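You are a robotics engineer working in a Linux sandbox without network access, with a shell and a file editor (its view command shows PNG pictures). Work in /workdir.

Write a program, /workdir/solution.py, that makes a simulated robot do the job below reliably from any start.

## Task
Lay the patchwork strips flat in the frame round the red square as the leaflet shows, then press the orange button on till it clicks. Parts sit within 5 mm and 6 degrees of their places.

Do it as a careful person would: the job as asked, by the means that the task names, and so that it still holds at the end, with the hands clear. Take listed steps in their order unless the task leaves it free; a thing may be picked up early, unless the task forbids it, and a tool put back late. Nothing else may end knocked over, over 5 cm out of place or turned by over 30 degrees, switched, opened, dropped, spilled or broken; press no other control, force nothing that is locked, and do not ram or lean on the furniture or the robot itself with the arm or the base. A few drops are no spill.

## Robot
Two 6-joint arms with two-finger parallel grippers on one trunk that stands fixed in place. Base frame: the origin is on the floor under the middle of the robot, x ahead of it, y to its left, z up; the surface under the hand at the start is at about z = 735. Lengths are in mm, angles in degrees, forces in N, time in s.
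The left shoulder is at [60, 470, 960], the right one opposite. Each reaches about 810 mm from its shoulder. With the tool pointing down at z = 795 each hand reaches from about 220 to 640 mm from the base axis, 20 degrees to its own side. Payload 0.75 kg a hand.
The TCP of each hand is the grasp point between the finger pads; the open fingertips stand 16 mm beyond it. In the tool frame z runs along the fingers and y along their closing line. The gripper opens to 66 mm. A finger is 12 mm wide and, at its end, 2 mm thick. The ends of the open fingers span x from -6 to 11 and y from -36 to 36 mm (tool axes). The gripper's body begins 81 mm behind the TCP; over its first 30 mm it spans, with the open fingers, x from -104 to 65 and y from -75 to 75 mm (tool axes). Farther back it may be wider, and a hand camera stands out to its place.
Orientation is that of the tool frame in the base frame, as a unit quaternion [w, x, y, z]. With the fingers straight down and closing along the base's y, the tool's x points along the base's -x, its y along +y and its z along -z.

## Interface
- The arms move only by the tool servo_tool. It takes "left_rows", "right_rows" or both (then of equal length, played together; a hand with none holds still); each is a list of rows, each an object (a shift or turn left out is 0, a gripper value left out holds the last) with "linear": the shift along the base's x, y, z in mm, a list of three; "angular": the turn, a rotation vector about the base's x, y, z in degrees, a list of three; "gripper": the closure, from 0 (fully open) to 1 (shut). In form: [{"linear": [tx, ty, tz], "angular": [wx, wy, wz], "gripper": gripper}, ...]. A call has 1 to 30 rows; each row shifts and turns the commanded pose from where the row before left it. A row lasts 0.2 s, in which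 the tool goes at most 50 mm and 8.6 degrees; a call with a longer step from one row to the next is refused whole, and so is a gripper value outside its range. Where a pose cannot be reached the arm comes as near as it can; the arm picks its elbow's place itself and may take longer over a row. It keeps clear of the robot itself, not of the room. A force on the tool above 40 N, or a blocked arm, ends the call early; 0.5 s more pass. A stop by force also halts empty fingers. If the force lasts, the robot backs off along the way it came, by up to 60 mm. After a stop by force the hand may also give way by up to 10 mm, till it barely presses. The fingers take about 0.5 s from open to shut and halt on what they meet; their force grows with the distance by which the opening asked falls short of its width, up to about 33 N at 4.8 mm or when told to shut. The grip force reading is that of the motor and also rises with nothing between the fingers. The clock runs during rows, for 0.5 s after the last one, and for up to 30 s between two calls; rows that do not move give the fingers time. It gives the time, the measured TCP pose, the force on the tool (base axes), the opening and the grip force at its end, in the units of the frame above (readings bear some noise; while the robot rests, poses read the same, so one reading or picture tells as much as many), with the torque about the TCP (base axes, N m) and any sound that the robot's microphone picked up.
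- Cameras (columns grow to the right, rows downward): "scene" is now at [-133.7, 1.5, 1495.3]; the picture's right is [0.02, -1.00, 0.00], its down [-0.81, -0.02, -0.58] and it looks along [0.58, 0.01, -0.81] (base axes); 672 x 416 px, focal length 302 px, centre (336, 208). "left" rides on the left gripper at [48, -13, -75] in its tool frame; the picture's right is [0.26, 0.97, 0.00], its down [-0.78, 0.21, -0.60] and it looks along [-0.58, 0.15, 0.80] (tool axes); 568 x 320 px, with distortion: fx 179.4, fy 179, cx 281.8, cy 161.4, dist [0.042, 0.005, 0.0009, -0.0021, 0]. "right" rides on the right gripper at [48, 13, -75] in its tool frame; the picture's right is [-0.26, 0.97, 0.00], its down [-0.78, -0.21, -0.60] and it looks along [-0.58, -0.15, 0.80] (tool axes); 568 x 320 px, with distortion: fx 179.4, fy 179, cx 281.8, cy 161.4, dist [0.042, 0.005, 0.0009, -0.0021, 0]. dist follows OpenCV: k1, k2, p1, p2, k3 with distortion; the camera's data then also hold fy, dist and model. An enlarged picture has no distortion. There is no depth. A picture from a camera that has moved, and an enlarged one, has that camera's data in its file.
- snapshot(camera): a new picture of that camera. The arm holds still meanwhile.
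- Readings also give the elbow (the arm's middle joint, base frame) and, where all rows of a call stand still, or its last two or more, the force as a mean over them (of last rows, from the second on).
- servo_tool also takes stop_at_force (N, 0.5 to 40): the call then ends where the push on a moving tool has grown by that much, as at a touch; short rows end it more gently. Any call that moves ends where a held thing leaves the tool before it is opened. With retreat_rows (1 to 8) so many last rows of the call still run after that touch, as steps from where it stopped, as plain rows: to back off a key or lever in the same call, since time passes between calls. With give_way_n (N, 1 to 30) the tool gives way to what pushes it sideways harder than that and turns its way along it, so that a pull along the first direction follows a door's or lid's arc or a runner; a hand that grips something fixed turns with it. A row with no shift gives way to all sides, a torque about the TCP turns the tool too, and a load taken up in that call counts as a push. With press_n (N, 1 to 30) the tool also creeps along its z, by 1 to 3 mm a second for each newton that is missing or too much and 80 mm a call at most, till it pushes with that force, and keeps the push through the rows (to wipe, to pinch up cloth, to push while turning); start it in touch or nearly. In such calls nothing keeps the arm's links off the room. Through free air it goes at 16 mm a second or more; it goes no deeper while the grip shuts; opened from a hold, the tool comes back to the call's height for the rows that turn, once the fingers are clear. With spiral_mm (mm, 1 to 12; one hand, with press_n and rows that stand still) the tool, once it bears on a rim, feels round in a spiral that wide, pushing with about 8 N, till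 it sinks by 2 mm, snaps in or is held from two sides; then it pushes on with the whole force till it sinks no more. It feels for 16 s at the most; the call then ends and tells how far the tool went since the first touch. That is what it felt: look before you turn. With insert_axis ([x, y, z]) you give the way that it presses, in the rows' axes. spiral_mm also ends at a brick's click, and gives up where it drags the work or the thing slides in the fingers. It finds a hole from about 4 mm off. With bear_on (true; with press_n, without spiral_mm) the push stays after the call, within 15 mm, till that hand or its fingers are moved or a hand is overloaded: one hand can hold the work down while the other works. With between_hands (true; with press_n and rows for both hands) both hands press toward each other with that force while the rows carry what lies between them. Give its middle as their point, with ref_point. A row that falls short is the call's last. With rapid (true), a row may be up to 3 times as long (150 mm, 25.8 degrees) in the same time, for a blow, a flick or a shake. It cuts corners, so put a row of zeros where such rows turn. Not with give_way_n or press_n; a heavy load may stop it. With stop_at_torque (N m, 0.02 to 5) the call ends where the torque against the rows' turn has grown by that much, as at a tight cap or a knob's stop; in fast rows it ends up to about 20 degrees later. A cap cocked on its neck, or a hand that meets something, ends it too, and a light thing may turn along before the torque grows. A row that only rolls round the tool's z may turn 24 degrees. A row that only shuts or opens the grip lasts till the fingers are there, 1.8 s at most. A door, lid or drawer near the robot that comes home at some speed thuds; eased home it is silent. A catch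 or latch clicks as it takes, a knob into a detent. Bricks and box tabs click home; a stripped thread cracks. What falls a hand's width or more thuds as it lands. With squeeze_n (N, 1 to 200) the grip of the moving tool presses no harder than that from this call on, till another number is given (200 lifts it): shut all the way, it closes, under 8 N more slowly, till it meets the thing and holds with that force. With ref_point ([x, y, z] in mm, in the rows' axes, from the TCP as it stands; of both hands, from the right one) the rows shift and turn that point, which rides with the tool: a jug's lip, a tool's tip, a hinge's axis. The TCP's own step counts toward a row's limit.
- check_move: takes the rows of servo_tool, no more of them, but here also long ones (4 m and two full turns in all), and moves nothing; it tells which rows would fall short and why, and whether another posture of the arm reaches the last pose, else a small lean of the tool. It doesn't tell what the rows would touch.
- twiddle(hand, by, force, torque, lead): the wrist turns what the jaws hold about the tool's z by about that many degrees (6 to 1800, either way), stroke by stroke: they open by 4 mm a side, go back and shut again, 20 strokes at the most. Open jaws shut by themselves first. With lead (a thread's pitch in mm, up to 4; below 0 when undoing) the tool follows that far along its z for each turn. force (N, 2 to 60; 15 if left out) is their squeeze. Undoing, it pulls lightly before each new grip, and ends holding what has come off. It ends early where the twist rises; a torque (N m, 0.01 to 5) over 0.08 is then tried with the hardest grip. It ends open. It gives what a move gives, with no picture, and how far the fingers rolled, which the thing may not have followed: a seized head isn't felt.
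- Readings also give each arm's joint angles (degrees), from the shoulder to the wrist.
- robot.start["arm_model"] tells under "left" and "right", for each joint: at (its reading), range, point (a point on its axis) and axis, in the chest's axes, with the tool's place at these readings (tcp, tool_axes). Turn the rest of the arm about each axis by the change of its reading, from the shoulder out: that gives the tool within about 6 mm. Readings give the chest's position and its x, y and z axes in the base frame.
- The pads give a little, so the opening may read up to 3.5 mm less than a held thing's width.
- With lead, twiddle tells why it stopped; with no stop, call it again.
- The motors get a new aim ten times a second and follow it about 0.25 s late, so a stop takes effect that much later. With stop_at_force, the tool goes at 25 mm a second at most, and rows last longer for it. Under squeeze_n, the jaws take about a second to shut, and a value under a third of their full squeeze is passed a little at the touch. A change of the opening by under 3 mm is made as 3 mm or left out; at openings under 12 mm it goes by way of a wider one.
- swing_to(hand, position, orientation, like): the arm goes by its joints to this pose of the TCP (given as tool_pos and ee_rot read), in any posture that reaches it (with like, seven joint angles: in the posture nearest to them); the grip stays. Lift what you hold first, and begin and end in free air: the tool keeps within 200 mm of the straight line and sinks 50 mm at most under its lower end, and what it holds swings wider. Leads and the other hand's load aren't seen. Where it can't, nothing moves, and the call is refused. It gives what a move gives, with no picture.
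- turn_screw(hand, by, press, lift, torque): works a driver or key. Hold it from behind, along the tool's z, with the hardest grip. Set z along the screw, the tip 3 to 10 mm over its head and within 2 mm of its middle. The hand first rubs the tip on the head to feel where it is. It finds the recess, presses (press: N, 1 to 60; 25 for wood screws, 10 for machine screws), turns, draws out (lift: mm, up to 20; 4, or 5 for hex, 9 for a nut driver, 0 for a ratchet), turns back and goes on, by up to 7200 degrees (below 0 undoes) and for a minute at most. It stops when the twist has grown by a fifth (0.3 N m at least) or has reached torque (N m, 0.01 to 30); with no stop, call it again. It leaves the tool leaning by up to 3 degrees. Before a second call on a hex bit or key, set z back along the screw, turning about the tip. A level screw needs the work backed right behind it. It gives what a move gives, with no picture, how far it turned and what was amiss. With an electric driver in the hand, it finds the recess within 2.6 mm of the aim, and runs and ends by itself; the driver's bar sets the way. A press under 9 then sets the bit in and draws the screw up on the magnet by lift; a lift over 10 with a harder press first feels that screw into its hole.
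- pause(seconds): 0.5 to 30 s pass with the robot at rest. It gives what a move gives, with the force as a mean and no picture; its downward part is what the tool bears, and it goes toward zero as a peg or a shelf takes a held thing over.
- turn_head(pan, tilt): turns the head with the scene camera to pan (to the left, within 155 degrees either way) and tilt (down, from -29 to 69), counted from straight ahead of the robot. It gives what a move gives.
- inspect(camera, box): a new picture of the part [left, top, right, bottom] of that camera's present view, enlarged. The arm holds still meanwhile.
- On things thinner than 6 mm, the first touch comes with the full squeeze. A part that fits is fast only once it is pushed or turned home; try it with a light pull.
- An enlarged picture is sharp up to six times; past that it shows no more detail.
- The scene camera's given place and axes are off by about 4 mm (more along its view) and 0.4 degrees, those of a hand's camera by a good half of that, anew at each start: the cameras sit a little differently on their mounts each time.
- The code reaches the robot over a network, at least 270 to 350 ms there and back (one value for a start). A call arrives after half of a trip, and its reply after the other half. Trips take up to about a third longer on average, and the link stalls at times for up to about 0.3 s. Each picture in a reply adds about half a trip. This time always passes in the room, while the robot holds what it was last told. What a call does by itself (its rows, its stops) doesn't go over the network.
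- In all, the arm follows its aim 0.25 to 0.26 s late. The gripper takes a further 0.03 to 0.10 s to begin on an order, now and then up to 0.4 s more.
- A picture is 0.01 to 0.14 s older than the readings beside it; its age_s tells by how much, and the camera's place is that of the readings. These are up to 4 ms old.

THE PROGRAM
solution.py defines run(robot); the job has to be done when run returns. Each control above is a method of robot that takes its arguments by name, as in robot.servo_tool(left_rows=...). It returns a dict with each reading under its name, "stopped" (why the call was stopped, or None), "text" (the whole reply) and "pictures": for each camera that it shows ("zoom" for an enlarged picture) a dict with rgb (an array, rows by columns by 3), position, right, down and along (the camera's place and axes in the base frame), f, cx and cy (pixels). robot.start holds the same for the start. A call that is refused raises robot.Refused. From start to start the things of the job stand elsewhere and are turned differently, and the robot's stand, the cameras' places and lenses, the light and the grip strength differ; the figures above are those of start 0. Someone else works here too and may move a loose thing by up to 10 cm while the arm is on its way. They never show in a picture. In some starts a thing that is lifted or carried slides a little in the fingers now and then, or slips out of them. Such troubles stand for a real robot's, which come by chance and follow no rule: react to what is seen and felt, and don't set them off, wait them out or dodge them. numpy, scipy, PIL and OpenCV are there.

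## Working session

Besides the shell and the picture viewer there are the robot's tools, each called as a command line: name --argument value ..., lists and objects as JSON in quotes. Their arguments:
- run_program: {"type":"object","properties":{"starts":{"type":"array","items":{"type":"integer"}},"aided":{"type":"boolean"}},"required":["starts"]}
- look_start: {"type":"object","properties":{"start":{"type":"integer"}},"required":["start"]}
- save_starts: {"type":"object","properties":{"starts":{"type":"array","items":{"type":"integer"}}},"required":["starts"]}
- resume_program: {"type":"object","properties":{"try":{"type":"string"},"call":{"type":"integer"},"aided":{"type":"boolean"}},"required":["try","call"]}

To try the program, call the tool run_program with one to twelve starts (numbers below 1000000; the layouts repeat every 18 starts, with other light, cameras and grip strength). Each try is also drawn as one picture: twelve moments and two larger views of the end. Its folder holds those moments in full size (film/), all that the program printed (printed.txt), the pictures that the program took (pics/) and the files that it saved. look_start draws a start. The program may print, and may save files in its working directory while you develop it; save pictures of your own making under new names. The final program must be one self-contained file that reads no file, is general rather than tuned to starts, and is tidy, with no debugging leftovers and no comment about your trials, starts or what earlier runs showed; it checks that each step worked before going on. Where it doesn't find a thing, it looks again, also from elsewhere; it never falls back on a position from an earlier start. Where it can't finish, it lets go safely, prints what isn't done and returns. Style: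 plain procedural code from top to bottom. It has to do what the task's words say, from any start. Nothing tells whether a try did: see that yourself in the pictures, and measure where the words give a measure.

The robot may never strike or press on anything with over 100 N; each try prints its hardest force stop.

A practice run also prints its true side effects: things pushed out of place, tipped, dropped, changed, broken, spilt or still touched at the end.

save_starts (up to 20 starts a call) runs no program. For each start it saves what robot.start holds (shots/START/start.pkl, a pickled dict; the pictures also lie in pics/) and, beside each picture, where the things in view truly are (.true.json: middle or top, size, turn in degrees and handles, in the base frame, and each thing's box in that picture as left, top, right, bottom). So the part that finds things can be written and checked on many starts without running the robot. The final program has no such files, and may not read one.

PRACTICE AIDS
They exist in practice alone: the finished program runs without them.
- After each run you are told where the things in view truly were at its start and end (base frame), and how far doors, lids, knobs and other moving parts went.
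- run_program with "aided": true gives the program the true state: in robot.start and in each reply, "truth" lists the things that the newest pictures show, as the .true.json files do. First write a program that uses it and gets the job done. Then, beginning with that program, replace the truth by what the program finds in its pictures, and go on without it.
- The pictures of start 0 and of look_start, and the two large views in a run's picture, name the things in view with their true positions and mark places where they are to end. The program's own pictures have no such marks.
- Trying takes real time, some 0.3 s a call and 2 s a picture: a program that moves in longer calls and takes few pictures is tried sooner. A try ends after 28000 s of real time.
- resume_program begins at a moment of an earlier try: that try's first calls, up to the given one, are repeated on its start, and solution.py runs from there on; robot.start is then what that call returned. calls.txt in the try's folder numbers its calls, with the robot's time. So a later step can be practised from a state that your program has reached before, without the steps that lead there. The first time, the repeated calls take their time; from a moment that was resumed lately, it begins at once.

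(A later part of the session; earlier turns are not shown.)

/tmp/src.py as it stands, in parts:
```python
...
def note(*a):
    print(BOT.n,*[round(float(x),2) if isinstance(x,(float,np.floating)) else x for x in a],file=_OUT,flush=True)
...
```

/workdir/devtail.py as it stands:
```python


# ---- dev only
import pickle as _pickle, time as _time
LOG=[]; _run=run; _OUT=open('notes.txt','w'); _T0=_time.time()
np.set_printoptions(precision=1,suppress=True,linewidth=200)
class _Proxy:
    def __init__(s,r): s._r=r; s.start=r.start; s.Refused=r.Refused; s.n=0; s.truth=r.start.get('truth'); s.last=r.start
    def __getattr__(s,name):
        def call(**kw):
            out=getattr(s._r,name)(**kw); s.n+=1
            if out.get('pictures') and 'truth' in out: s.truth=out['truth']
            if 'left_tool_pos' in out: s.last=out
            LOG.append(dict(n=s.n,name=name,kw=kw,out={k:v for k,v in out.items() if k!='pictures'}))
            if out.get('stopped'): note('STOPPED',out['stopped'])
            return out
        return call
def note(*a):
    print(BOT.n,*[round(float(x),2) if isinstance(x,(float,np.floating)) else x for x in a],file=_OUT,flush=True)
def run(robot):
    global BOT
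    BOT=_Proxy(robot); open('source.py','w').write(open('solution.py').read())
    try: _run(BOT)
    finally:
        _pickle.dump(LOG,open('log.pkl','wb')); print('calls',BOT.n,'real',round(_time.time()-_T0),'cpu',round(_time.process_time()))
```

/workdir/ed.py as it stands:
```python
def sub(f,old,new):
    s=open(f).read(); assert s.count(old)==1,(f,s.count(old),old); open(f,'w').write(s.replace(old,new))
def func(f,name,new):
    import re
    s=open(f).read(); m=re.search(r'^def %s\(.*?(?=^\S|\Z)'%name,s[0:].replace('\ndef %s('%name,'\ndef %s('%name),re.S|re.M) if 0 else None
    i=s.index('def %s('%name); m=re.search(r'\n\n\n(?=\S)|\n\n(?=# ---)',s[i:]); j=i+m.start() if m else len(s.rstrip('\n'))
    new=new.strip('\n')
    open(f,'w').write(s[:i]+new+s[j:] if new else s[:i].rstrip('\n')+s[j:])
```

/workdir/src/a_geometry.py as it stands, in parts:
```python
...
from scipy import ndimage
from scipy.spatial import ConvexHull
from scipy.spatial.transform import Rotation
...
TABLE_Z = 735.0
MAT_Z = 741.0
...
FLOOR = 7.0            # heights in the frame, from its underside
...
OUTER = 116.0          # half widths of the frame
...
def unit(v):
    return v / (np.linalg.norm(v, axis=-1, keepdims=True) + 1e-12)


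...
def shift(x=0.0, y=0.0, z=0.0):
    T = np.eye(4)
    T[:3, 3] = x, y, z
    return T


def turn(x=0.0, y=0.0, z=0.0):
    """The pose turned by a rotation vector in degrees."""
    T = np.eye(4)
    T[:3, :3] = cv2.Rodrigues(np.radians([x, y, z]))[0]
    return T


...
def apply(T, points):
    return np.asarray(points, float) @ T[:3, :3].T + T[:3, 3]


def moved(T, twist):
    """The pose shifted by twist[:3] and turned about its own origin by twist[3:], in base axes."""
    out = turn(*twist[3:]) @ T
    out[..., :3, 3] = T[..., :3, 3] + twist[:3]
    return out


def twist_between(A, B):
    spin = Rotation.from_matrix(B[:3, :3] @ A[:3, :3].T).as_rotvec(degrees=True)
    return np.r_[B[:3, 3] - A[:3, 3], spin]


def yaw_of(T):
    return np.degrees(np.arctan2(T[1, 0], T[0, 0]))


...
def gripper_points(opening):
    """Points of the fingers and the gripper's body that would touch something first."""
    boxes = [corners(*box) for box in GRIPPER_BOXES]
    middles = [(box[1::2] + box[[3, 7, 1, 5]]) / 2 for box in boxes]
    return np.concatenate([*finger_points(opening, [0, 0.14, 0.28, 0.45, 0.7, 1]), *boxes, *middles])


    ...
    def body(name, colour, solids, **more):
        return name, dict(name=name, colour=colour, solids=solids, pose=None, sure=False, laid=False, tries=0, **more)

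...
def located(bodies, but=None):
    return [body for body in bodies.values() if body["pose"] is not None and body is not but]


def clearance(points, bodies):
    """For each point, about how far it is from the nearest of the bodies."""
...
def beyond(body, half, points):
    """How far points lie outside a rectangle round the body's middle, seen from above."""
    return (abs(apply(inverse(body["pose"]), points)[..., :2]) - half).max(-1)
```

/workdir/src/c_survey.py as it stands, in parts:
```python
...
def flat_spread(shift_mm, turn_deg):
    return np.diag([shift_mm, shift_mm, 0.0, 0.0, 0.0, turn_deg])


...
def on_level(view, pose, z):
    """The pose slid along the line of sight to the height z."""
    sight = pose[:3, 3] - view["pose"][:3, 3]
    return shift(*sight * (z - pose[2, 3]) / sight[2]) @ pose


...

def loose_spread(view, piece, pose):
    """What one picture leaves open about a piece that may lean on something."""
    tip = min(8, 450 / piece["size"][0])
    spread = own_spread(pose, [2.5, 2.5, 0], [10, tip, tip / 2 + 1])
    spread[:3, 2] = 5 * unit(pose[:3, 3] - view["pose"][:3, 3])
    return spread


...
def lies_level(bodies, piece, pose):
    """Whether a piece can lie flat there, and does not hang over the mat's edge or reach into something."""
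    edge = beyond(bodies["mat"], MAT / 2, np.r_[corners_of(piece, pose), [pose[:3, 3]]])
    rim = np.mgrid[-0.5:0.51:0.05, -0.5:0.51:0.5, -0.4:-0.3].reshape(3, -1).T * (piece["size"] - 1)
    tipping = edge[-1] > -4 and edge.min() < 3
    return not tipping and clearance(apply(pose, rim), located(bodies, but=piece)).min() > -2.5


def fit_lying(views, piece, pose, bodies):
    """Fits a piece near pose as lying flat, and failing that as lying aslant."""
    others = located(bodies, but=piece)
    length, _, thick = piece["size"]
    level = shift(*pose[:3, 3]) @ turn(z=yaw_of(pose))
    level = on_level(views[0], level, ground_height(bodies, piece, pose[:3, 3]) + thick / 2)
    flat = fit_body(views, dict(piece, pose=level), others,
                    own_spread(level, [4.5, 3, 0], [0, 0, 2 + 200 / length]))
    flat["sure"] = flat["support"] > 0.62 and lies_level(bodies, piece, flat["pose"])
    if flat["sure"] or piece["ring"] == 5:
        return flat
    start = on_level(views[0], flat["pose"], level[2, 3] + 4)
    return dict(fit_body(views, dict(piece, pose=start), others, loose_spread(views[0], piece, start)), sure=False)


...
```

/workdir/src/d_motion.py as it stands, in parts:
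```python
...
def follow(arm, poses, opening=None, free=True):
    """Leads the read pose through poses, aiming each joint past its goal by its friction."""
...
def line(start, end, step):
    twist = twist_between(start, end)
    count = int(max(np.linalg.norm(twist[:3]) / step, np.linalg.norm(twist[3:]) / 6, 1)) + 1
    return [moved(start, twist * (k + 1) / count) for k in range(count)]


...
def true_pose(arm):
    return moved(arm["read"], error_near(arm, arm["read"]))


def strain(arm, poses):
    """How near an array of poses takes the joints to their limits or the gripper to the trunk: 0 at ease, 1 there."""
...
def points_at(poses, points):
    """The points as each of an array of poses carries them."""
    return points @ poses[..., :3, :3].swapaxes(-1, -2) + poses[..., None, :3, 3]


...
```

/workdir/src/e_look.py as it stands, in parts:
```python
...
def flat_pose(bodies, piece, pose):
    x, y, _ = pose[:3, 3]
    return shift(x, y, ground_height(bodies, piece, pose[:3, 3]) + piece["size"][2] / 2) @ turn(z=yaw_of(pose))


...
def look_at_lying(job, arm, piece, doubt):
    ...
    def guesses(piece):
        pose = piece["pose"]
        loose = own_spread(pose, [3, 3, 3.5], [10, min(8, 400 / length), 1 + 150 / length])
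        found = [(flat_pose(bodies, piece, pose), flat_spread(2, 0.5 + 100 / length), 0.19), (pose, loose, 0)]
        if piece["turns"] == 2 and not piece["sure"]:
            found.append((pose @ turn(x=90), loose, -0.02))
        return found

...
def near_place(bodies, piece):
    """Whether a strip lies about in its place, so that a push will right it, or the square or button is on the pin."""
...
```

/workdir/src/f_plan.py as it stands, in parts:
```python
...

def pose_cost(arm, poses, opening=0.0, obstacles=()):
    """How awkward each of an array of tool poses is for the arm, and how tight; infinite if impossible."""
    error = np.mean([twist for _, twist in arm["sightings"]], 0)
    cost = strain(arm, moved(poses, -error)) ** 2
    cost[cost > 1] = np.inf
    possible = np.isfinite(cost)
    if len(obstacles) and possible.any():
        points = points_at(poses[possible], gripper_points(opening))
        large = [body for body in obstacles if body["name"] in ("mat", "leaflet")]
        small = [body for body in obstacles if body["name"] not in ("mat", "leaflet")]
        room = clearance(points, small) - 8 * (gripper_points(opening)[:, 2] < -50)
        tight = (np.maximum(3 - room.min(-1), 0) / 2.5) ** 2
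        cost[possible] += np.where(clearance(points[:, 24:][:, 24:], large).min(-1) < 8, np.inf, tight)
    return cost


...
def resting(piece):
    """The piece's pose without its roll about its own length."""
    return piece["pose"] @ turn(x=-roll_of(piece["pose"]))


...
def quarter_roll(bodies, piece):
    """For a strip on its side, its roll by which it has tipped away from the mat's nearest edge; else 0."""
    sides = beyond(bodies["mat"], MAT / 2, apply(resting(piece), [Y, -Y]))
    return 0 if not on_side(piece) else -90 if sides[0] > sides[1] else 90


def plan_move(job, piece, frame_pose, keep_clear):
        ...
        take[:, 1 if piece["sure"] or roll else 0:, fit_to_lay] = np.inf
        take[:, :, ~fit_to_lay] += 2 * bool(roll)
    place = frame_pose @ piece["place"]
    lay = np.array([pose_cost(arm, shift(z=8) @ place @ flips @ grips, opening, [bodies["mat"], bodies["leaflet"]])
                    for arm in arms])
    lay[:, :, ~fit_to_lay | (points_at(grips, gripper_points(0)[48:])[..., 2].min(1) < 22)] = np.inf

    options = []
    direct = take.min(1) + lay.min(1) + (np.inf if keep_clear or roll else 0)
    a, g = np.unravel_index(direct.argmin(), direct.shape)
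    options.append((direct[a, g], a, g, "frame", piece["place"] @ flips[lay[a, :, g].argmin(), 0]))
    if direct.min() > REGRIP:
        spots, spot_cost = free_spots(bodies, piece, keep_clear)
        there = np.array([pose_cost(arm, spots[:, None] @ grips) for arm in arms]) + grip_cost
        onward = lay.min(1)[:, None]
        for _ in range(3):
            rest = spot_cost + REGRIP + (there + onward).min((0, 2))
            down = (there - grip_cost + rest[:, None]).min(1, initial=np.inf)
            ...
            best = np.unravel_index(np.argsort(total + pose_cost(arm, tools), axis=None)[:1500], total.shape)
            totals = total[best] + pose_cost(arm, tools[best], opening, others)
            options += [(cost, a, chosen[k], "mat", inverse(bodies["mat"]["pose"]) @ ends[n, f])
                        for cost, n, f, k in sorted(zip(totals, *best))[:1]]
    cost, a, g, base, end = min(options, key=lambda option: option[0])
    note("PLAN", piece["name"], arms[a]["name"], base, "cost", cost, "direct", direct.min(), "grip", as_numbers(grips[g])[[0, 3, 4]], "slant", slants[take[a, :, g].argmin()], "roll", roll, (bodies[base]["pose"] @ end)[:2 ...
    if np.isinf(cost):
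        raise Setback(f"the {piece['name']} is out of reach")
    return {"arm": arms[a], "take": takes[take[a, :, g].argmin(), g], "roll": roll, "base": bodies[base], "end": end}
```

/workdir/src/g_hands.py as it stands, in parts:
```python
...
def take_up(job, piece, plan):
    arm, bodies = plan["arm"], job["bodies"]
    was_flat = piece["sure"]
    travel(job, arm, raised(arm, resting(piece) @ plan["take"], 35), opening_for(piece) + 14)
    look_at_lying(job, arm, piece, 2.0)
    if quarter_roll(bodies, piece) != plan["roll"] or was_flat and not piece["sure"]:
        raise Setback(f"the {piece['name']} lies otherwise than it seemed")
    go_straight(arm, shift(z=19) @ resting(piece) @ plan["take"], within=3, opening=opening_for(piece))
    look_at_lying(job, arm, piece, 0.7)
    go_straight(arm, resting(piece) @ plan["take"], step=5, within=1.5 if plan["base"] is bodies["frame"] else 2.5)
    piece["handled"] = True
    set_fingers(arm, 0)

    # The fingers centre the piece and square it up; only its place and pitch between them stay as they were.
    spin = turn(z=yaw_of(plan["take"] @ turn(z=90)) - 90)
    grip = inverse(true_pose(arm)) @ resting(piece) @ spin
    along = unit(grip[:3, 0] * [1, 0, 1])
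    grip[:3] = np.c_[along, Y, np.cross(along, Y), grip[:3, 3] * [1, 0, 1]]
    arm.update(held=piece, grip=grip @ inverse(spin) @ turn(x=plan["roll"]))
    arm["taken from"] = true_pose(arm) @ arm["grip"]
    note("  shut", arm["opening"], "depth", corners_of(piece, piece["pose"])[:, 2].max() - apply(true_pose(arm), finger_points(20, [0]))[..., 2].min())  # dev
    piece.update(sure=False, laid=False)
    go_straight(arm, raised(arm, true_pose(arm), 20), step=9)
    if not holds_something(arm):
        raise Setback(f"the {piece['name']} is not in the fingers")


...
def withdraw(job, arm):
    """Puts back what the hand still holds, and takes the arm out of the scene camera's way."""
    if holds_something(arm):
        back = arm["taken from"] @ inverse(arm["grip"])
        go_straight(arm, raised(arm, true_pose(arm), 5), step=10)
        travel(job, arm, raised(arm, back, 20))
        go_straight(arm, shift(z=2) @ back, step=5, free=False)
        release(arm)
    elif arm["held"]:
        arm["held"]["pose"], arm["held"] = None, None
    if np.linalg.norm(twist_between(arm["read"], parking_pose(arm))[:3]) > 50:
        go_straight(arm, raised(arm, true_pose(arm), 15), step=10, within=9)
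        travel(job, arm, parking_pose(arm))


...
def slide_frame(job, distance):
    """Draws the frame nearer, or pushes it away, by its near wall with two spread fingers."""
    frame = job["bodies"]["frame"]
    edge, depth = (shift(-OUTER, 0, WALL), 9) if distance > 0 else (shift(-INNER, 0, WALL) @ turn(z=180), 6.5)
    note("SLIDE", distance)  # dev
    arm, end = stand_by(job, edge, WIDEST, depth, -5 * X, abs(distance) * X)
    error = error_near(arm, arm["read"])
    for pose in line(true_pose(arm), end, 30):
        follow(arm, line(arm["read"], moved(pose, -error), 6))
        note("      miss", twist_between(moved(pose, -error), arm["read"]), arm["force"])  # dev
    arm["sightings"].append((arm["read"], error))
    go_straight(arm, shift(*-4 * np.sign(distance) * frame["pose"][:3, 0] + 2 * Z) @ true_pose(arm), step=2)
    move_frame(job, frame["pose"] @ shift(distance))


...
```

View /tmp/o.png

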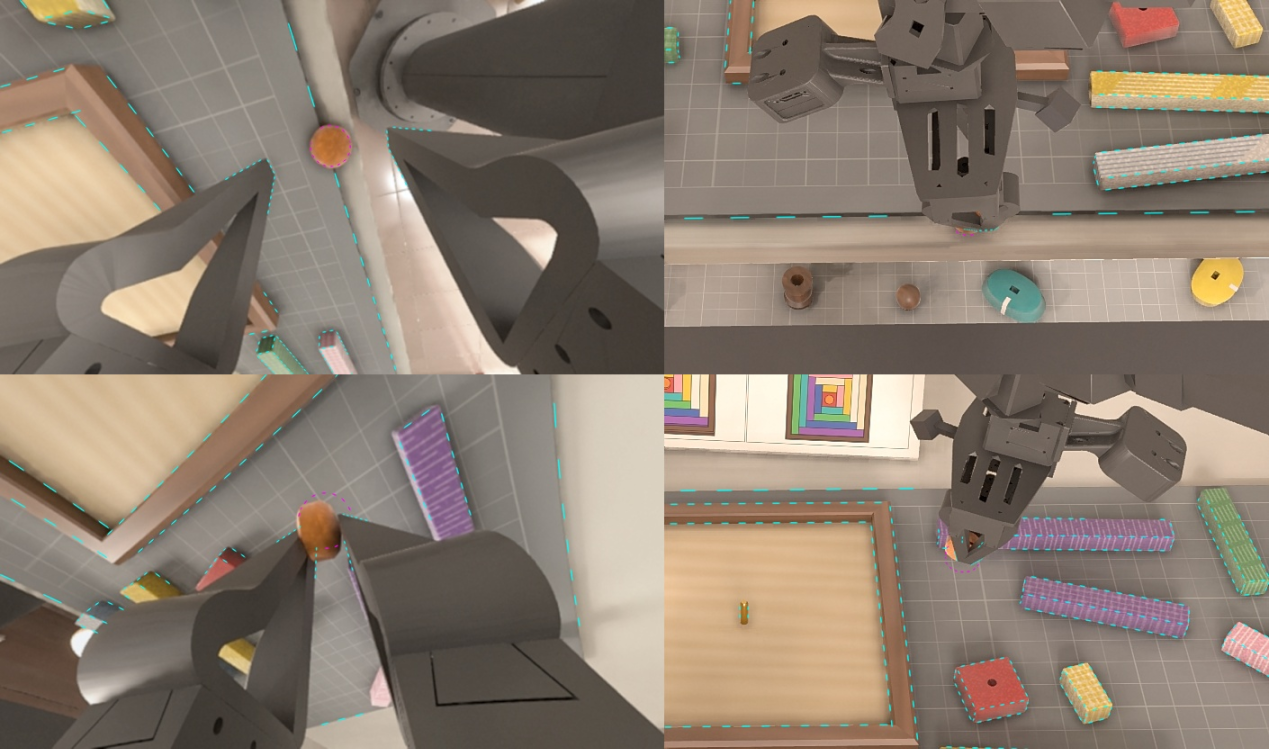

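```bash
cd /workdir && python3 - <<'E'
from ed import *
f='src/a_geometry.py'
sub(f,'from scipy.spatial import ConvexHull','from scipy.optimize import linprog\nfrom scipy.spatial import ConvexHull')
f='src/c_survey.py'
sub(f,'''def loose_spread(''','''def leaning_pose(bodies, piece, pose):
    """How the piece would come to rest on whatever lies below it."""
    foot, half = shift(*pose[:2, 3]) @ turn(z=yaw_of(pose)), piece["size"] / 2
    sole = np.mgrid[-1:1:41j, -1:1:15j, 0:1].reshape(3, -1).T * (half - 1.5)
    sole = sole[clearance(sole, [dict(piece, pose=np.eye(4))]) < -1]
    levels, normal = np.arange(TABLE_Z, MAT_Z + 45), Z
    for _ in range(3):
        under = sole * np.sqrt(1 - normal ** 2) - half[2] * normal * [1, 1, 0]
        points = apply(foot, under)
        inside = clearance(points[:, None] + levels[:, None] * Z, located(bodies, but=piece)) < 0.1
        floor = np.where(beyond(bodies["frame"], OUTER, points) < 0, MAT_Z + FLOOR, TABLE_Z)
        # The lowest plane that is above all these points.
        plane = linprog(Z, -(under + Z), -np.maximum((inside * levels).max(1), floor), bounds=(None, None)).x
        normal = unit(np.r_[-plane[:2].clip(-1, 1), 1])
    pose = foot @ shift(z=plane[2] + half[2] / normal[2]) @ turn(*np.degrees(np.arccos(normal[2])) * unit(np.cross(Z, normal)))
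    return pose @ turn(z=np.degrees(np.arctan2(pose[2, 1], pose[2, 0] + 1e-3))) if piece["ring"] == 5 else pose


def loose_spread(''')
sub(f,'''    if flat["sure"] or piece["ring"] == 5:
        return flat
    start = on_level(views[0], flat["pose"], level[2, 3] + 4)
''','''    if flat["sure"]:
        return flat
    start = on_level(views[0], flat["pose"], level[2, 3] + 4)
    if piece["ring"] == 5:
        return dict(flat, pose=leaning_pose(bodies, piece, start))
''')
f='src/e_look.py'
sub(f,'''        found = [(flat_pose(bodies, piece, pose), flat_spread(2, 0.5 + 100 / length), 0.19), (pose, loose, 0)]
''','''        flat = flat_pose(bodies, piece, pose)
        likely = near_place(bodies, piece) or lies_level(bodies, piece, flat)
        found = [(flat, flat_spread(2, 0.5 + 100 / length), 0.19 if likely else 0.04), (pose, loose, 0)]
        if not likely:
            found.append((leaning_pose(bodies, piece, pose), 0.5 * loose, 0.15))
''')
f='src/f_plan.py'
func(f,'pose_cost','''
def pose_cost(arm, poses, opening=0.0, obstacles=()):
    """How awkward each of an array of tool poses is for the arm, and how tight; infinite if impossible."""
    error = np.mean([twist for _, twist in arm["sightings"]], 0)
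    cost = strain(arm, moved(poses, -error)) ** 2
    cost[cost > 1] = np.inf
    possible = np.isfinite(cost)
    if len(obstacles) and possible.any():
        points, bulk = points_at(poses[possible], gripper_points(opening)), gripper_points(opening)[:, 2] < -50
        fixed = [body for body in obstacles if body["name"] in ("mat", "leaflet")]
        room = np.minimum(clearance(points, obstacles), points[..., 2] - TABLE_Z) - 8 * bulk
        tight = (np.maximum(3 - room.min(-1), 0) / 2.5) ** 2
        cost[possible] += np.where(clearance(points[:, bulk], fixed).min(-1) < 8, np.inf, tight)
    return cost
''')
sub(f,'''    direct = take.min(1) + lay.min(1) + (np.inf if keep_clear or roll else 0)
''','''    direct = take[:, 0] + lay.min(1) + (0 if piece["sure"] and not keep_clear else np.inf)
''')
sub(f,'''    return {"arm": arms[a], "take": takes[take[a, :, g].argmin(), g], "roll": roll, "base": bodies[base], "end": end}''','''    slant = take[a, :, g].argmin() * (base == "mat")
    return {"arm": arms[a], "take": takes[slant, g], "roll": roll, "base": bodies[base], "end": end}''')
f='src/g_hands.py'
sub(f,'''    was_flat = piece["sure"]
''','''    was_flat, planned = piece["sure"], resting(piece)
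''')
sub(f,'''    if quarter_roll(bodies, piece) != plan["roll"] or was_flat and not piece["sure"]:
''','''    turned = np.linalg.norm(twist_between(planned, resting(piece))[3:])
    if turned > 15 or quarter_roll(bodies, piece) != plan["roll"] or was_flat and not piece["sure"]:
''')
sub(f,'''    arm["taken from"] = true_pose(arm) @ arm["grip"]
''','''    arm["refuge"] = piece["pose"] if plan["base"] is bodies["frame"] else plan["base"]["pose"] @ plan["end"]
''')
sub(f,'arm["taken from"] @','arm["refuge"] @')
sub(f,'Puts back what the hand still holds','Puts down what the hand still holds')
sub(f,'''    for pose in line(true_pose(arm), end, 30):
        follow(arm, line(arm["read"], moved(pose, -error), 6))
        note("      miss", twist_between(moved(pose, -error), arm["read"]), arm["force"])  # dev
''','''    # The drag holds the fingers back, and on a pull it would lift them over the wall; their aim allows for that.
    against = shift(4, 0, 0) if distance > 0 else shift(-4, 0, -6)
    follow(arm, [against @ pose for pose in line(arm["read"], moved(end, -error), 5)], free=False)
    note("      slid", twist_between(moved(end, -error), arm["read"]), arm["force"])  # dev
''')
E
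cat t5.py
```

```text
from dev import *
ims=[]; WW={}
for s in map(int,sys.argv[1:]) if sys.argv[1:] else range(18):
    fs=sorted(glob.glob(f'runs/00{4 if s<9 else 7}_start{s}/pics/*zoom.png')); fs=fs[1:] if s<9 else fs[:3]
    V=[as_view(load(fs[k])) for k in (0,2,1)]; TB={b['name']:b for b in truth_bodies(shot_truth(s))}
    t0=time.time(); B=make_bodies()
    plan=plan_view(V); g=np.median(plan['tints'][plan['seen']],0)[:2]
    for v in V: v['grey']=g
    C,sup=find_mat(V,plan,B); e0=V[0]['pose']
    for v in V: v['pose']=C@v['pose']
    g=mat_grey(V[0],B)
    for v in V: v['grey']=g
    plan=plan_view(V)
    B['frame']['pose']=find_frame(V,plan,B); B['frame']['sure']=True; B['leaflet']['pose']=find_leaflet(plan,B)
    A=TB['frame']['pose']@inverse(B['frame']['pose']); A=shift(*(TB['frame']['pose']-B['frame']['pose'])[:3,3])
    msg=[]
    for p in sorted(pieces(B),key=lambda p:(p['colour'] in('white','cream'),-p['size'][0])):
        f=find_piece(V,plan,B,p,located(B)); n=f"{p['colour']} {int(p['size'][0])}"
        if not f: msg.append(n+' MISSING'); continue
        p.update(pose=f['pose'],sure=f['sure']); tilt=np.degrees(np.arccos(min(1,f['pose'][2,2])))
        d=(A@f['pose']-TB[n]['pose'])[:3,3] if n in TB else np.zeros(3); tt=TB[n]['tilt'] if n in TB else 0
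        if np.linalg.norm(d)>7 or abs(tilt-tt)>12 or (f['sure'] and tt>2) or f['merit']<.8 or (len(f['all'])>1 and f['all'][-1]-f['all'][-2]<.2): msg.append(f"{n} d{d.round()} tilt {tilt:.0f}/{tt} {f['sure']} sup {f['support']:.2f} sc {f['score']:.2f} {np.array(f['all'])}")
    print(s,'%.2f'%sup,twist_between(e0,V[0]['pose']).round(1),(inverse(B['frame']['pose'])@B['mat']['pose'])[:2,3],'%.0fs'%(time.time()-t0)); [print('     ',m) for m in msg]
    ims.append(draw(V[2],located(B),1)[:340]); WW[s]=(B,V[0]['pose'],g)
mont(ims[-9:],3,'pics/m.png')
for s in WW: pickle.dump(WW[s],open(f'shots/{s}/W.pkl','wb'))
```

```bash
cd /workdir && ls && wc -l src/* && cat build.py && cat t5.py
```

```text
H.pkl
W.pkl
WW.pkl
build.py
cases.py
dev.py
devhead.py
devtail.py
ed.py
exp
ident.py
kin.py
lib.py
mont.py
pics
replay.py
rng.sh
runs
shots
show.sh
solution.py
src
start0
t1.py
t10.py
t11.py
t12.py
t13.py
t14.py
t15.py
t16.py
t17.py
t18.py
t2.py
t3.py
t4.py
t5.py
t6.py
t7.py
t8.py
t9.py
tab.py
  224 src/a_geometry.py
  198 src/b_fit.py
  242 src/c_survey.py
  257 src/d_motion.py
  296 src/e_look.py
  153 src/f_plan.py
  273 src/g_hands.py
   84 src/h_task.py
 1727 total
import sys,glob,re
files=sorted(glob.glob('src/[a-z]_*.py'))
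s='\n'.join(open(f).read() for f in files)
if 'final' in sys.argv: s=''.join(l for l in s.splitlines(True) if not l.rstrip().endswith('# dev'))
else:
    for a in sys.argv[1:]: s+='\n'+open(a).read()
    s+=open('devhead.py').read()+open('devtail.py').read()
open('solution.py','w').write(s); compile(s,'solution.py','exec'); print(len(s.splitlines()),'lines')
from dev import *
ims=[]; WW={}
for s in map(int,sys.argv[1:]) if sys.argv[1:] else range(18):
    fs=sorted(glob.glob(f'runs/00{4 if s<9 else 7}_start{s}/pics/*zoom.png')); fs=fs[1:] if s<9 else fs[:3]
    V=[as_view(load(fs[k])) for k in (0,2,1)]; TB={b['name']:b for b in truth_bodies(shot_truth(s))}
    t0=time.time(); B=make_bodies()
    plan=plan_view(V); g=np.median(plan['tints'][plan['seen']],0)[:2]
    for v in V: v['grey']=g
    C,sup=find_mat(V,plan,B); e0=V[0]['pose']
    for v in V: v['pose']=C@v['pose']
    g=mat_grey(V[0],B)
    for v in V: v['grey']=g
    plan=plan_view(V)
    B['frame']['pose']=find_frame(V,plan,B); B['frame']['sure']=True; B['leaflet']['pose']=find_leaflet(plan,B)
    A=TB['frame']['pose']@inverse(B['frame']['pose']); A=shift(*(TB['frame']['pose']-B['frame']['pose'])[:3,3])
    msg=[]
    for p in sorted(pieces(B),key=lambda p:(p['colour'] in('white','cream'),-p['size'][0])):
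        f=find_piece(V,plan,B,p,located(B)); n=f"{p['colour']} {int(p['size'][0])}"
        if not f: msg.append(n+' MISSING'); continue
        p.update(pose=f['pose'],sure=f['sure']); tilt=np.degrees(np.arccos(min(1,f['pose'][2,2])))
        d=(A@f['pose']-TB[n]['pose'])[:3,3] if n in TB else np.zeros(3); tt=TB[n]['tilt'] if n in TB else 0
        if np.linalg.norm(d)>7 or abs(tilt-tt)>12 or (f['sure'] and tt>2) or f['merit']<.8 or (len(f['all'])>1 and f['all'][-1]-f['all'][-2]<.2): msg.append(f"{n} d{d.round()} tilt {tilt:.0f}/{tt} {f['sure']} sup {f['support']:.2f} sc {f['score']:.2f} {np.array(f['all'])}")
    print(s,'%.2f'%sup,twist_between(e0,V[0]['pose']).round(1),(inverse(B['frame']['pose'])@B['mat']['pose'])[:2,3],'%.0fs'%(time.time()-t0)); [print('     ',m) for m in msg]
    ims.append(draw(V[2],located(B),1)[:340]); WW[s]=(B,V[0]['pose'],g)
mont(ims[-9:],3,'pics/m.png')
for s in WW: pickle.dump(WW[s],open(f'shots/{s}/W.pkl','wb'))
```

```bash
cd /workdir && cat src/a_geometry.py src/b_fit.py
```

```text
import cv2
import numpy as np
from scipy import ndimage
from scipy.optimize import linprog
from scipy.spatial import ConvexHull
from scipy.spatial.transform import Rotation

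# ---------------------------------------------------------------- the kit

TABLE_Z = 735.0
MAT_Z = 741.0
MAT = np.array([360.0, 880.0])
FLOOR = 7.0            # heights in the frame, from its underside
WALL = 16.0
PIN_TOP = 29.0
OUTER = 116.0          # half widths of the frame
INNER = 100.5
WIDTH = 20.0           # section of a strip
THICK = 16.0
TIP = 16.0             # from the tool point to the ends of the fingers

# The gripper's rail, bracket, motor and camera, as corners in the tool's axes.
GRIPPER_BOXES = [([-22, -75, -112], [22, 75, -81]), ([-104, -24, -135], [-22, 24, -78]),
                 ([-28, -25, -225], [28, 25, -112]), ([22, -30, -112], [66, 30, -68])]

RINGS = [
    [("yellow", 40), ("pink", 60), ("teal", 60), ("blue", 80)],
    [("cream", 80), ("yellow", 100), ("green", 100), ("purple", 120)],
    [("pink", 120), ("white", 140), ("blue", 140), ("teal", 160)],
    [("yellow", 160), ("cream", 180), ("purple", 180), ("green", 200)],
]

# Log ratios of red and of blue to green, against the grey of the mat.
TINTS = {"red": (0.94, -0.06), "orange": (0.65, -0.7), "yellow": (0.14, -0.52), "pink": (0.27, 0.05),
         "teal": (-0.49, 0.02), "blue": (-0.15, 0.39), "cream": (0.1, -0.18), "green": (-0.3, -0.37),
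         "purple": (0.28, 0.39), "white": (0.0, 0.0), "brown": (0.3, -0.23), "grey": (0.0, 0.0)}

# ---------------------------------------------------------------- geometry

X, Y, Z = np.eye(3)


def unit(v):
    return v / (np.linalg.norm(v, axis=-1, keepdims=True) + 1e-12)


def bell(value, width):
    return np.exp(-0.5 * (value / width) ** 2)


def ramp(value, low, high):
    return np.clip((value - low) / (high - low), 0, 1)


def shift(x=0.0, y=0.0, z=0.0):
    T = np.eye(4)
    T[:3, 3] = x, y, z
    return T


def turn(x=0.0, y=0.0, z=0.0):
    """The pose turned by a rotation vector in degrees."""
    T = np.eye(4)
    T[:3, :3] = cv2.Rodrigues(np.radians([x, y, z]))[0]
    return T


def inverse(T):
    return np.linalg.inv(T)


def apply(T, points):
    return np.asarray(points, float) @ T[:3, :3].T + T[:3, 3]


def moved(T, twist):
    """The pose shifted by twist[:3] and turned about its own origin by twist[3:], in base axes."""
    out = turn(*twist[3:]) @ T
    out[..., :3, 3] = T[..., :3, 3] + twist[:3]
    return out


def twist_between(A, B):
    spin = Rotation.from_matrix(B[:3, :3] @ A[:3, :3].T).as_rotvec(degrees=True)
    return np.r_[B[:3, 3] - A[:3, 3], spin]


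def yaw_of(T):
    return np.degrees(np.arctan2(T[1, 0], T[0, 0]))


def corners(low, high):
    return np.array([[x, y, z] for x in (low[0], high[0]) for y in (low[1], high[1])
                     for z in (low[2], high[2])], float)


def convex(points, radius=0.0, shortest=7.0, piece=14.0):
    """A convex solid rounded by radius: its faces, and its edges cut into short pieces."""
    points = np.asarray(points, float)
    hull = ConvexHull(points)
    edges = []
    for i, neighbours in enumerate(hull.neighbors):
        for k, j in enumerate(neighbours):
            first, second = hull.equations[i, :3], hull.equations[j, :3]
            a, b = points[np.delete(hull.simplices[i], k)]
            length = np.linalg.norm(b - a)
            if j > i and first @ second < 0.9999 and length >= shortest:
                count = int(np.ceil(length / piece))
                step = (b - a) / count
                edges += [[a + step * (m + 0.5), step / 2, first, second] for m in range(count)]
    planes = np.unique(hull.equations.round(6), axis=0) - [0, 0, 0, radius]
    return {"points": points, "planes": planes, "radius": radius,
            "edges": np.array(edges).reshape(-1, 4, 3)}


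def block(size, radius=0.0, centre=(0, 0, 0), **cut):
    half = np.array(size) / 2 - radius
    return convex(corners(-half, half) + centre, radius, **cut)


def frame_solids():
    profile = [(OUTER, 0), (OUTER, WALL - 3), (OUTER - 3, WALL), (INNER + 1.5, WALL),
               (INNER, WALL - 1.5), (INNER, FLOOR)]
    wall = [[r, side * r, z] for r, z in profile for side in (-1, 1)]
    solids = [convex(apply(turn(z=90 * k), wall), shortest=50) for k in range(4)]
    return solids + [block([6, 6, PIN_TOP - FLOOR + 2], 2.95, [0, 0, (PIN_TOP + FLOOR - 2) / 2])]


def button_solids():
    angles = np.radians(np.arange(0, 360, 22.5))
    rings = [(9.7, -4.0), (9.7, 1.3), (4.5, 4.0)]
    return [convex([[r * np.cos(a), r * np.sin(a), z] for r, z in rings for a in angles], 3.0, shortest=1.5)]


def finger_points(opening, shares):
    """Corners of cuts through both fingers, at shares of the way from their ends to where they bend."""
    end = corners([-2.1, 0, TIP], [7.75, 2.1, TIP])[::2]
    bend = corners([-15, 3.5, -20], [14, 20.5, -20])[::2]
    finger = np.concatenate([end + share * (bend - end) for share in shares]) + [0, opening / 2, 0]
    return np.array([finger, finger * [1, -1, 1]])


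def fingertip_solids(opening):
    blades = [convex(points, piece=4) for points in finger_points(opening, [0, 1])]
    return [dict(blade, edges=blade["edges"][blade["edges"][:, 0, 2] > -5]) for blade in blades]


def finger_solids(opening, margin):
    knuckle = np.r_[corners([-23, 5, -50], [24, 25, -42]), corners([-18, 6, -81], [16, 25, -80])]
    knuckles = [np.r_[bend, (knuckle + [0, opening / 2, 0]) * [1, side, 1]]
                for bend, side in zip(finger_points(opening, [1]), (1, -1))]
    return [convex(points, margin) for points in [*finger_points(opening, [0, 1]), *knuckles]]


def gripper_points(opening):
    """Points of the fingers and the gripper's body that would touch something first."""
    boxes = [corners(*box) for box in GRIPPER_BOXES]
    middles = [(box[1::2] + box[[3, 7, 1, 5]]) / 2 for box in boxes]
    return np.concatenate([*finger_points(opening, [0, 0.14, 0.28, 0.45, 0.7, 1]), *boxes, *middles])


def hidden(eye, points, bodies, slack=1.0):
    """Which points lie behind some body, seen from eye."""
    out = np.zeros(len(points), bool)
    reach = 1 - slack / np.linalg.norm(points - eye, axis=1)
    for body in bodies:
        local = inverse(body["pose"])
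        start, rays = apply(local, eye), (points - eye) @ local[:3, :3].T
        for solid in body["solids"]:
            normals = solid["planes"][:, :3]
            rate = rays @ normals.T
            cross = -(normals @ start + solid["planes"][:, 3]) / np.where(abs(rate) < 1e-9, 1e-9, rate)
            enter = np.where(rate < 0, cross, 0).max(1)
            leave = np.where(rate >= 0, cross, 9).min(1)
            out |= (enter < leave) & (enter < reach)
    return out


def make_bodies():
    """All things on the table, the pieces in the leaflet's order, each with its place in the frame."""
    def body(name, colour, solids, **more):
        return name, dict(name=name, colour=colour, solids=solids, pose=None, sure=False, laid=False, tries=0, **more)

    level = FLOOR + THICK / 2
    board = apply(turn(y=30), corners([-3, -212, 0], [20, 212, 300]))
    bodies = [body("mat", "grey", [block([*MAT, 6], 0, [0, 0, -3], piece=30)]),
              body("leaflet", "grey", [convex(board)]),
              body("frame", "brown", frame_solids()),
              body("red square", "red", [block([39.6, 39.6, THICK], 1.5, piece=8)], cloth=True,
                   size=np.array([40, 40, THICK]), turns=4, place=shift(z=level), ring=0)]
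    for ring, strips in enumerate(RINGS, 1):
        for side, (colour, length) in enumerate(strips):
            # A strip's x runs along it and its y points away from the red square.
            place = turn(z=-90 * (side + 1)) @ shift(-10 if side in (1, 2) else 0, 10 + WIDTH * ring, level)
            solid = block([length - 0.4, WIDTH - 0.4, THICK], 1.5, piece=9)
            bodies.append(body(f"{colour} {length} mm strip", colour, [solid], cloth=True,
                               size=np.array([length, WIDTH, THICK]), turns=2, place=place, ring=ring))
    bodies.append(body("orange button", "orange", button_solids(), size=np.array([25.0, 25.0, 14.0]),
                       clicked=False, turns=12, place=shift(z=FLOOR + THICK + 7), ring=5))
    return {name: dict(body, number=number) for number, (name, body) in enumerate(bodies)}


def pieces(bodies):
    return [body for body in bodies.values() if "size" in body]


def located(bodies, but=None):
    return [body for body in bodies.values() if body["pose"] is not None and body is not but]


def clearance(points, bodies):
    """For each point, about how far it is from the nearest of the bodies."""
    least = np.full(np.shape(points)[:-1], 999.0)
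    for body in bodies:
        local = apply(inverse(body["pose"]), points)
        for solid in body["solids"]:
            least = np.minimum(least, (local @ solid["planes"][:, :3].T + solid["planes"][:, 3]).max(-1))
    return least


def beyond(body, half, points):
    """How far points lie outside a rectangle round the body's middle, seen from above."""
    return (abs(apply(inverse(body["pose"]), points)[..., :2]) - half).max(-1)


# ---------------------------------------------------------------- fitting models to pictures

SCAN = 32              # samples to either side of an edge


def as_view(picture):
    pose = np.eye(4)
    pose[:3] = np.array([picture[key] for key in ("right", "down", "along", "position")], float).T
    pose[:3, :3] = Rotation.from_matrix(pose[:3, :3]).as_matrix()
    return {"rgb": np.asarray(picture["rgb"], np.float32), "pose": pose, "grey": np.zeros(2),
            "f": np.array([picture["f"], picture.get("fy", picture["f"])]),
            "centre": np.array([picture["cx"], picture["cy"]]) - 0.5,
            "dist": np.array(picture.get("dist", np.zeros(5)), float), "covers": []}


def project(view, points):
    """Pixels of points; far outside the picture for those behind the camera."""
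    local = apply(inverse(view["pose"]), points)
    depth = np.maximum(local[..., 2], 0.2 * np.linalg.norm(local, axis=-1))
    x, y = local[..., 0] / depth, local[..., 1] / depth
    k1, k2, p1, p2, k3 = view["dist"]
    r = x * x + y * y
    gain = 1 + r * (k1 + r * (k2 + r * k3))
    bent = np.stack([x * gain + 2 * p1 * x * y + p2 * (r + 2 * x * x),
                     y * gain + p1 * (r + 2 * y * y) + 2 * p2 * x * y], -1)
    return np.where(local[..., 2:] > 0, bent * view["f"] + view["centre"], -9999)


def colours_at(view, points):
    """Colours at an array of points; NaN outside the picture."""
    pixels = project(view, points).astype(np.float32).reshape(len(points), -1, 2)
    colours = cv2.remap(view["rgb"], pixels, None, cv2.INTER_LINEAR, borderValue=(np.nan,) * 3)
    return colours.reshape(np.shape(points))


def tint(rgb):
    """Log ratios of red and blue to green, and log brightness."""
    log = np.log(rgb + 6.0)
    return np.stack([log[..., 0] - log[..., 1], log[..., 2] - log[..., 1], log.mean(-1)], -1)


def outline(eye, body):
    """Pieces of the body's edges that face the eye: middle, half length, normal, and whether a crease."""
    start = apply(inverse(body["pose"]), eye)
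    found = []
    for solid in body["solids"]:
        middle, half, first, second = solid["edges"].transpose(1, 0, 2)
        sight = unit(start - middle)
        facing = np.sort([(first * sight).sum(1), (second * sight).sum(1)], axis=0)
        # Cloth that is seen at a grazing angle does not show its colour.
        grazing = 0.2 * body.get("cloth", False)
        rim = (facing[0] < grazing) & (facing[1] >= grazing)
        crease = (facing[0] > 0.25) & body.get("cloth", False)
        outward = unit(first + second)
        normal = unit(np.cross(half, sight))
        downward = (first - second) * np.sign((second - first) @ body["pose"][2, :3] + 1e-9)[:, None]
        normal *= np.sign((normal * np.where(rim[:, None], outward, downward)).sum(1, keepdims=True) + 1e-9)
        middle = middle + solid["radius"] * np.where(rim[:, None], normal, outward)
        found.append(np.c_[middle, half, normal, crease][rim | crease])
    found = np.concatenate(found)
    axes = body["pose"][:3, :3]
    return apply(body["pose"], found[:, :3]), found[:, 3:6] @ axes.T, found[:, 6:9] @ axes.T, found[:, 9] > 0


def lever(points, normals, origin):
    """How far each point goes along its normal per unit of a twist about origin."""
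    return np.c_[normals, np.radians(np.cross(points - origin, normals))]


def either_side(profile, widths):
    """Means of each profile over so many samples before and after each sample."""
    index, each = np.arange(2 * SCAN + 1), np.arange(len(profile))[:, None]
    width = np.minimum(np.maximum(widths.round().astype(int), 1)[:, None], np.minimum(index, 2 * SCAN - index))
    total = np.cumsum(profile, 1) - profile / 2
    count = np.maximum(width, 1)[..., None]
    return (total - total[each, index - width]) / count, (total[each, index + width] - total) / count


def contrast(inside, outside):
    """How much two patches differ in tint, brightness and roughness."""
    change = (tint(inside[..., :3]) - tint(outside[..., :3])) * [1, 1, 0.3]
    return np.hypot(np.linalg.norm(change, axis=-1), inside[..., 3] - outside[..., 3])


def scan_edges(view, body, spread, bodies, origin, scale):
    """For each visible piece of the body's edges, how edge-like the picture is at each offset across it."""
    eye = view["pose"][:3, 3]
    middle, half, normal, crease = outline(eye, body)
    others = [b for b in bodies if b["name"] != body["name"]] + view["covers"]
    probes = np.concatenate([middle + 0.7 * half, middle - 0.7 * half])
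    seen = np.isfinite(colours_at(view, probes)[:, 0])
    if seen.any():
        seen &= ~(hidden(eye, probes, others, 2.5) | hidden(eye, probes, [body], 12.0))
    seen = seen.reshape(2, -1).all(0)
    sight = unit(middle - eye)
    pixel = np.linalg.norm(middle - eye, axis=1) * (sight @ view["pose"][:3, 2]) / view["f"][0]
    seen &= (pixel > 0) & (pixel < 2.6) & (np.linalg.norm(np.cross(half, sight), axis=1) > 0.6 * pixel)
    if not seen.any():
        return None
    middle, half, normal, crease, pixel = (a[seen] for a in (middle, half, normal, crease, pixel))
    effect = lever(middle, normal, origin) @ spread
    step = np.maximum(np.maximum(0.5 * pixel, 0.15), (3 * scale * np.linalg.norm(effect, axis=1) + 5) / SCAN)
    across = np.arange(-SCAN, SCAN + 1)[None, :, None, None] * (step[:, None] * normal)[:, None, None]
    along = np.linspace(-0.9, 0.9, 10)[None, None, :, None] * half[:, None, None]
    samples = colours_at(view, middle[:, None, None] + across + along)
    blind = np.isnan(samples[..., 0]).any(2)
    samples = np.nan_to_num(samples)
    profile = np.dstack([samples.mean(2), np.log(samples[..., 2] + 6).std(2), blind])

    inside, outside = either_side(profile, np.maximum(1.6, 2.5 * pixel) / step)
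    strength = contrast(inside, outside)
    if body.get("cloth"):
        # The pattern of the cloth makes edges too, but they vanish over a wider stretch.
        strength = np.minimum(strength, 1.3 * contrast(*either_side(profile, 5.0 / step)))
    own = np.array(TINTS[body["colour"]])
    apart = np.linalg.norm(tint(np.array([inside, outside])[..., :3])[..., :2] - view["grey"] - own, axis=-1)
    strength *= 0.1 + 0.9 * bell(np.maximum(apart[0], apart[1] * crease[:, None]), 0.12 + 0.35 * np.linalg.norm(own))
    strength[inside[..., 4] + outside[..., 4] > 0] = 0
    slope = (np.gradient(profile[..., :3], axis=1) * unit(outside[..., :3] - inside[..., :3])).sum(-1)
    return {"effect": effect, "step": step, "pixel": pixel, "score": strength / (strength + 0.15),
            "slope": ndimage.gaussian_filter1d(slope, 1.0, axis=1)}


def search_edges(effect, step, score):
    """A rough guess at the unknowns, by trying many at random, six unknowns at a time."""
    random, guess = np.random.default_rng(0), np.zeros(effect.shape[1])
    for first in range(0, len(guess), 6):
        part = effect[:, first:first + 6]
        each = np.flatnonzero(abs(part).sum(1) > 0)
        if len(each) == 0:
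            continue
        tries = random.normal(size=(3000, part.shape[1]))
        tries[:1000] *= 0.4
        for blur, scatter in ((3.0, 0.3), (2.0, 0.15), (1.2, 0.07), (0.8, 0.03), (0.6, 0.0)):
            smooth = ndimage.gaussian_filter1d(score ** 2, blur, axis=1)
            at = np.rint((effect[each] @ guess + tries @ part[each].T) / step[each]).astype(int) + SCAN
            merit = smooth[each, np.clip(at, 0, 2 * SCAN)].mean(1) * np.exp(-0.008 * (tries ** 2).sum(1))
            best = tries[np.argsort(-merit)[:40]]
            tries = np.r_[best, np.repeat(best, 25, 0) + scatter * random.normal(size=(1000, part.shape[1]))]
        guess[first:first + 6] = best[0]
    return guess


def match_edges(scans, start, search):
    """The unknowns that lay the models' edges on those of the pictures, and how well each edge agrees."""
    effect, step, pixel, score, slope = (np.concatenate([s[key] for s in scans])
                                         for key in ("effect", "step", "pixel", "score", "slope"))
    each, index = np.arange(len(step)), np.arange(-SCAN, SCAN + 1)
    noise = 0.3 + 0.4 * pixel
    change = search_edges(effect, step, score) if search else 0 * start
    for window in (3.0, 2.0, 1.5):
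        gap = (index * step[:, None] - (effect @ change)[:, None]) / noise[:, None]
        peak = np.argmax(score * bell(gap, 2.5 * window), 1)
        near = bell(index + SCAN - peak[:, None], 2.5) * np.maximum(slope, 1e-3) ** 2
        offset = step * (near @ index) / near.sum(1)
        for _ in range(4):
            trust = ramp(score[each, peak], 0, 0.4) ** 2
            trust /= (1 + ((offset - effect @ change) / (window * noise)) ** 2) ** 2
            weighted = effect.T * trust / noise ** 2 / 3
            change = np.linalg.solve(weighted @ effect + np.eye(len(start)), weighted @ offset - start)
    return start + change, trust


def about(origin, twist):
    """The motion that a twist about origin makes."""
    return moved(shift(*origin), twist) @ shift(*-origin)


def fit_edges(links, bodies, origin):
    """Fits unknowns of unit spread to pictures.

    A link (view, body, spread) says that in this view the body is off by the twist spread @ unknowns about
    origin. Returns the unknowns and, for each link, how well each visible edge agrees (0 to 1).
    """
    unknowns = np.zeros(links[0][2].shape[1])
    for scale in (1.0, 0.4):
        scans = []
        for view, body, spread in links:
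            back = inverse(about(origin, spread @ unknowns))
            covers = [dict(cover, pose=back @ cover["pose"]) for cover in view["covers"]]
            scans.append(scan_edges(dict(view, pose=back @ view["pose"], covers=covers), body, spread,
                                    bodies, origin, scale))
        if not any(scans):
            return 0 * unknowns, [np.zeros(0) for _ in links]
        unknowns, trust = match_edges([scan for scan in scans if scan], unknowns, scale == 1.0)
    return unknowns, np.split(trust, np.cumsum([len(scan["step"]) if scan else 0 for scan in scans])[:-1])


def support(trusts):
    """The share of the visible edges that agree."""
    return np.concatenate(trusts).sum() / max(sum(map(len, trusts)), 4)


def fit_body(views, body, bodies, spread):
    """Where the body truly lies, near its supposed pose."""
    unknowns, trusts = fit_edges([(view, body, spread) for view in views], bodies, body["pose"][:3, 3])
    return {"pose": moved(body["pose"], spread @ unknowns), "support": support(trusts)}
```

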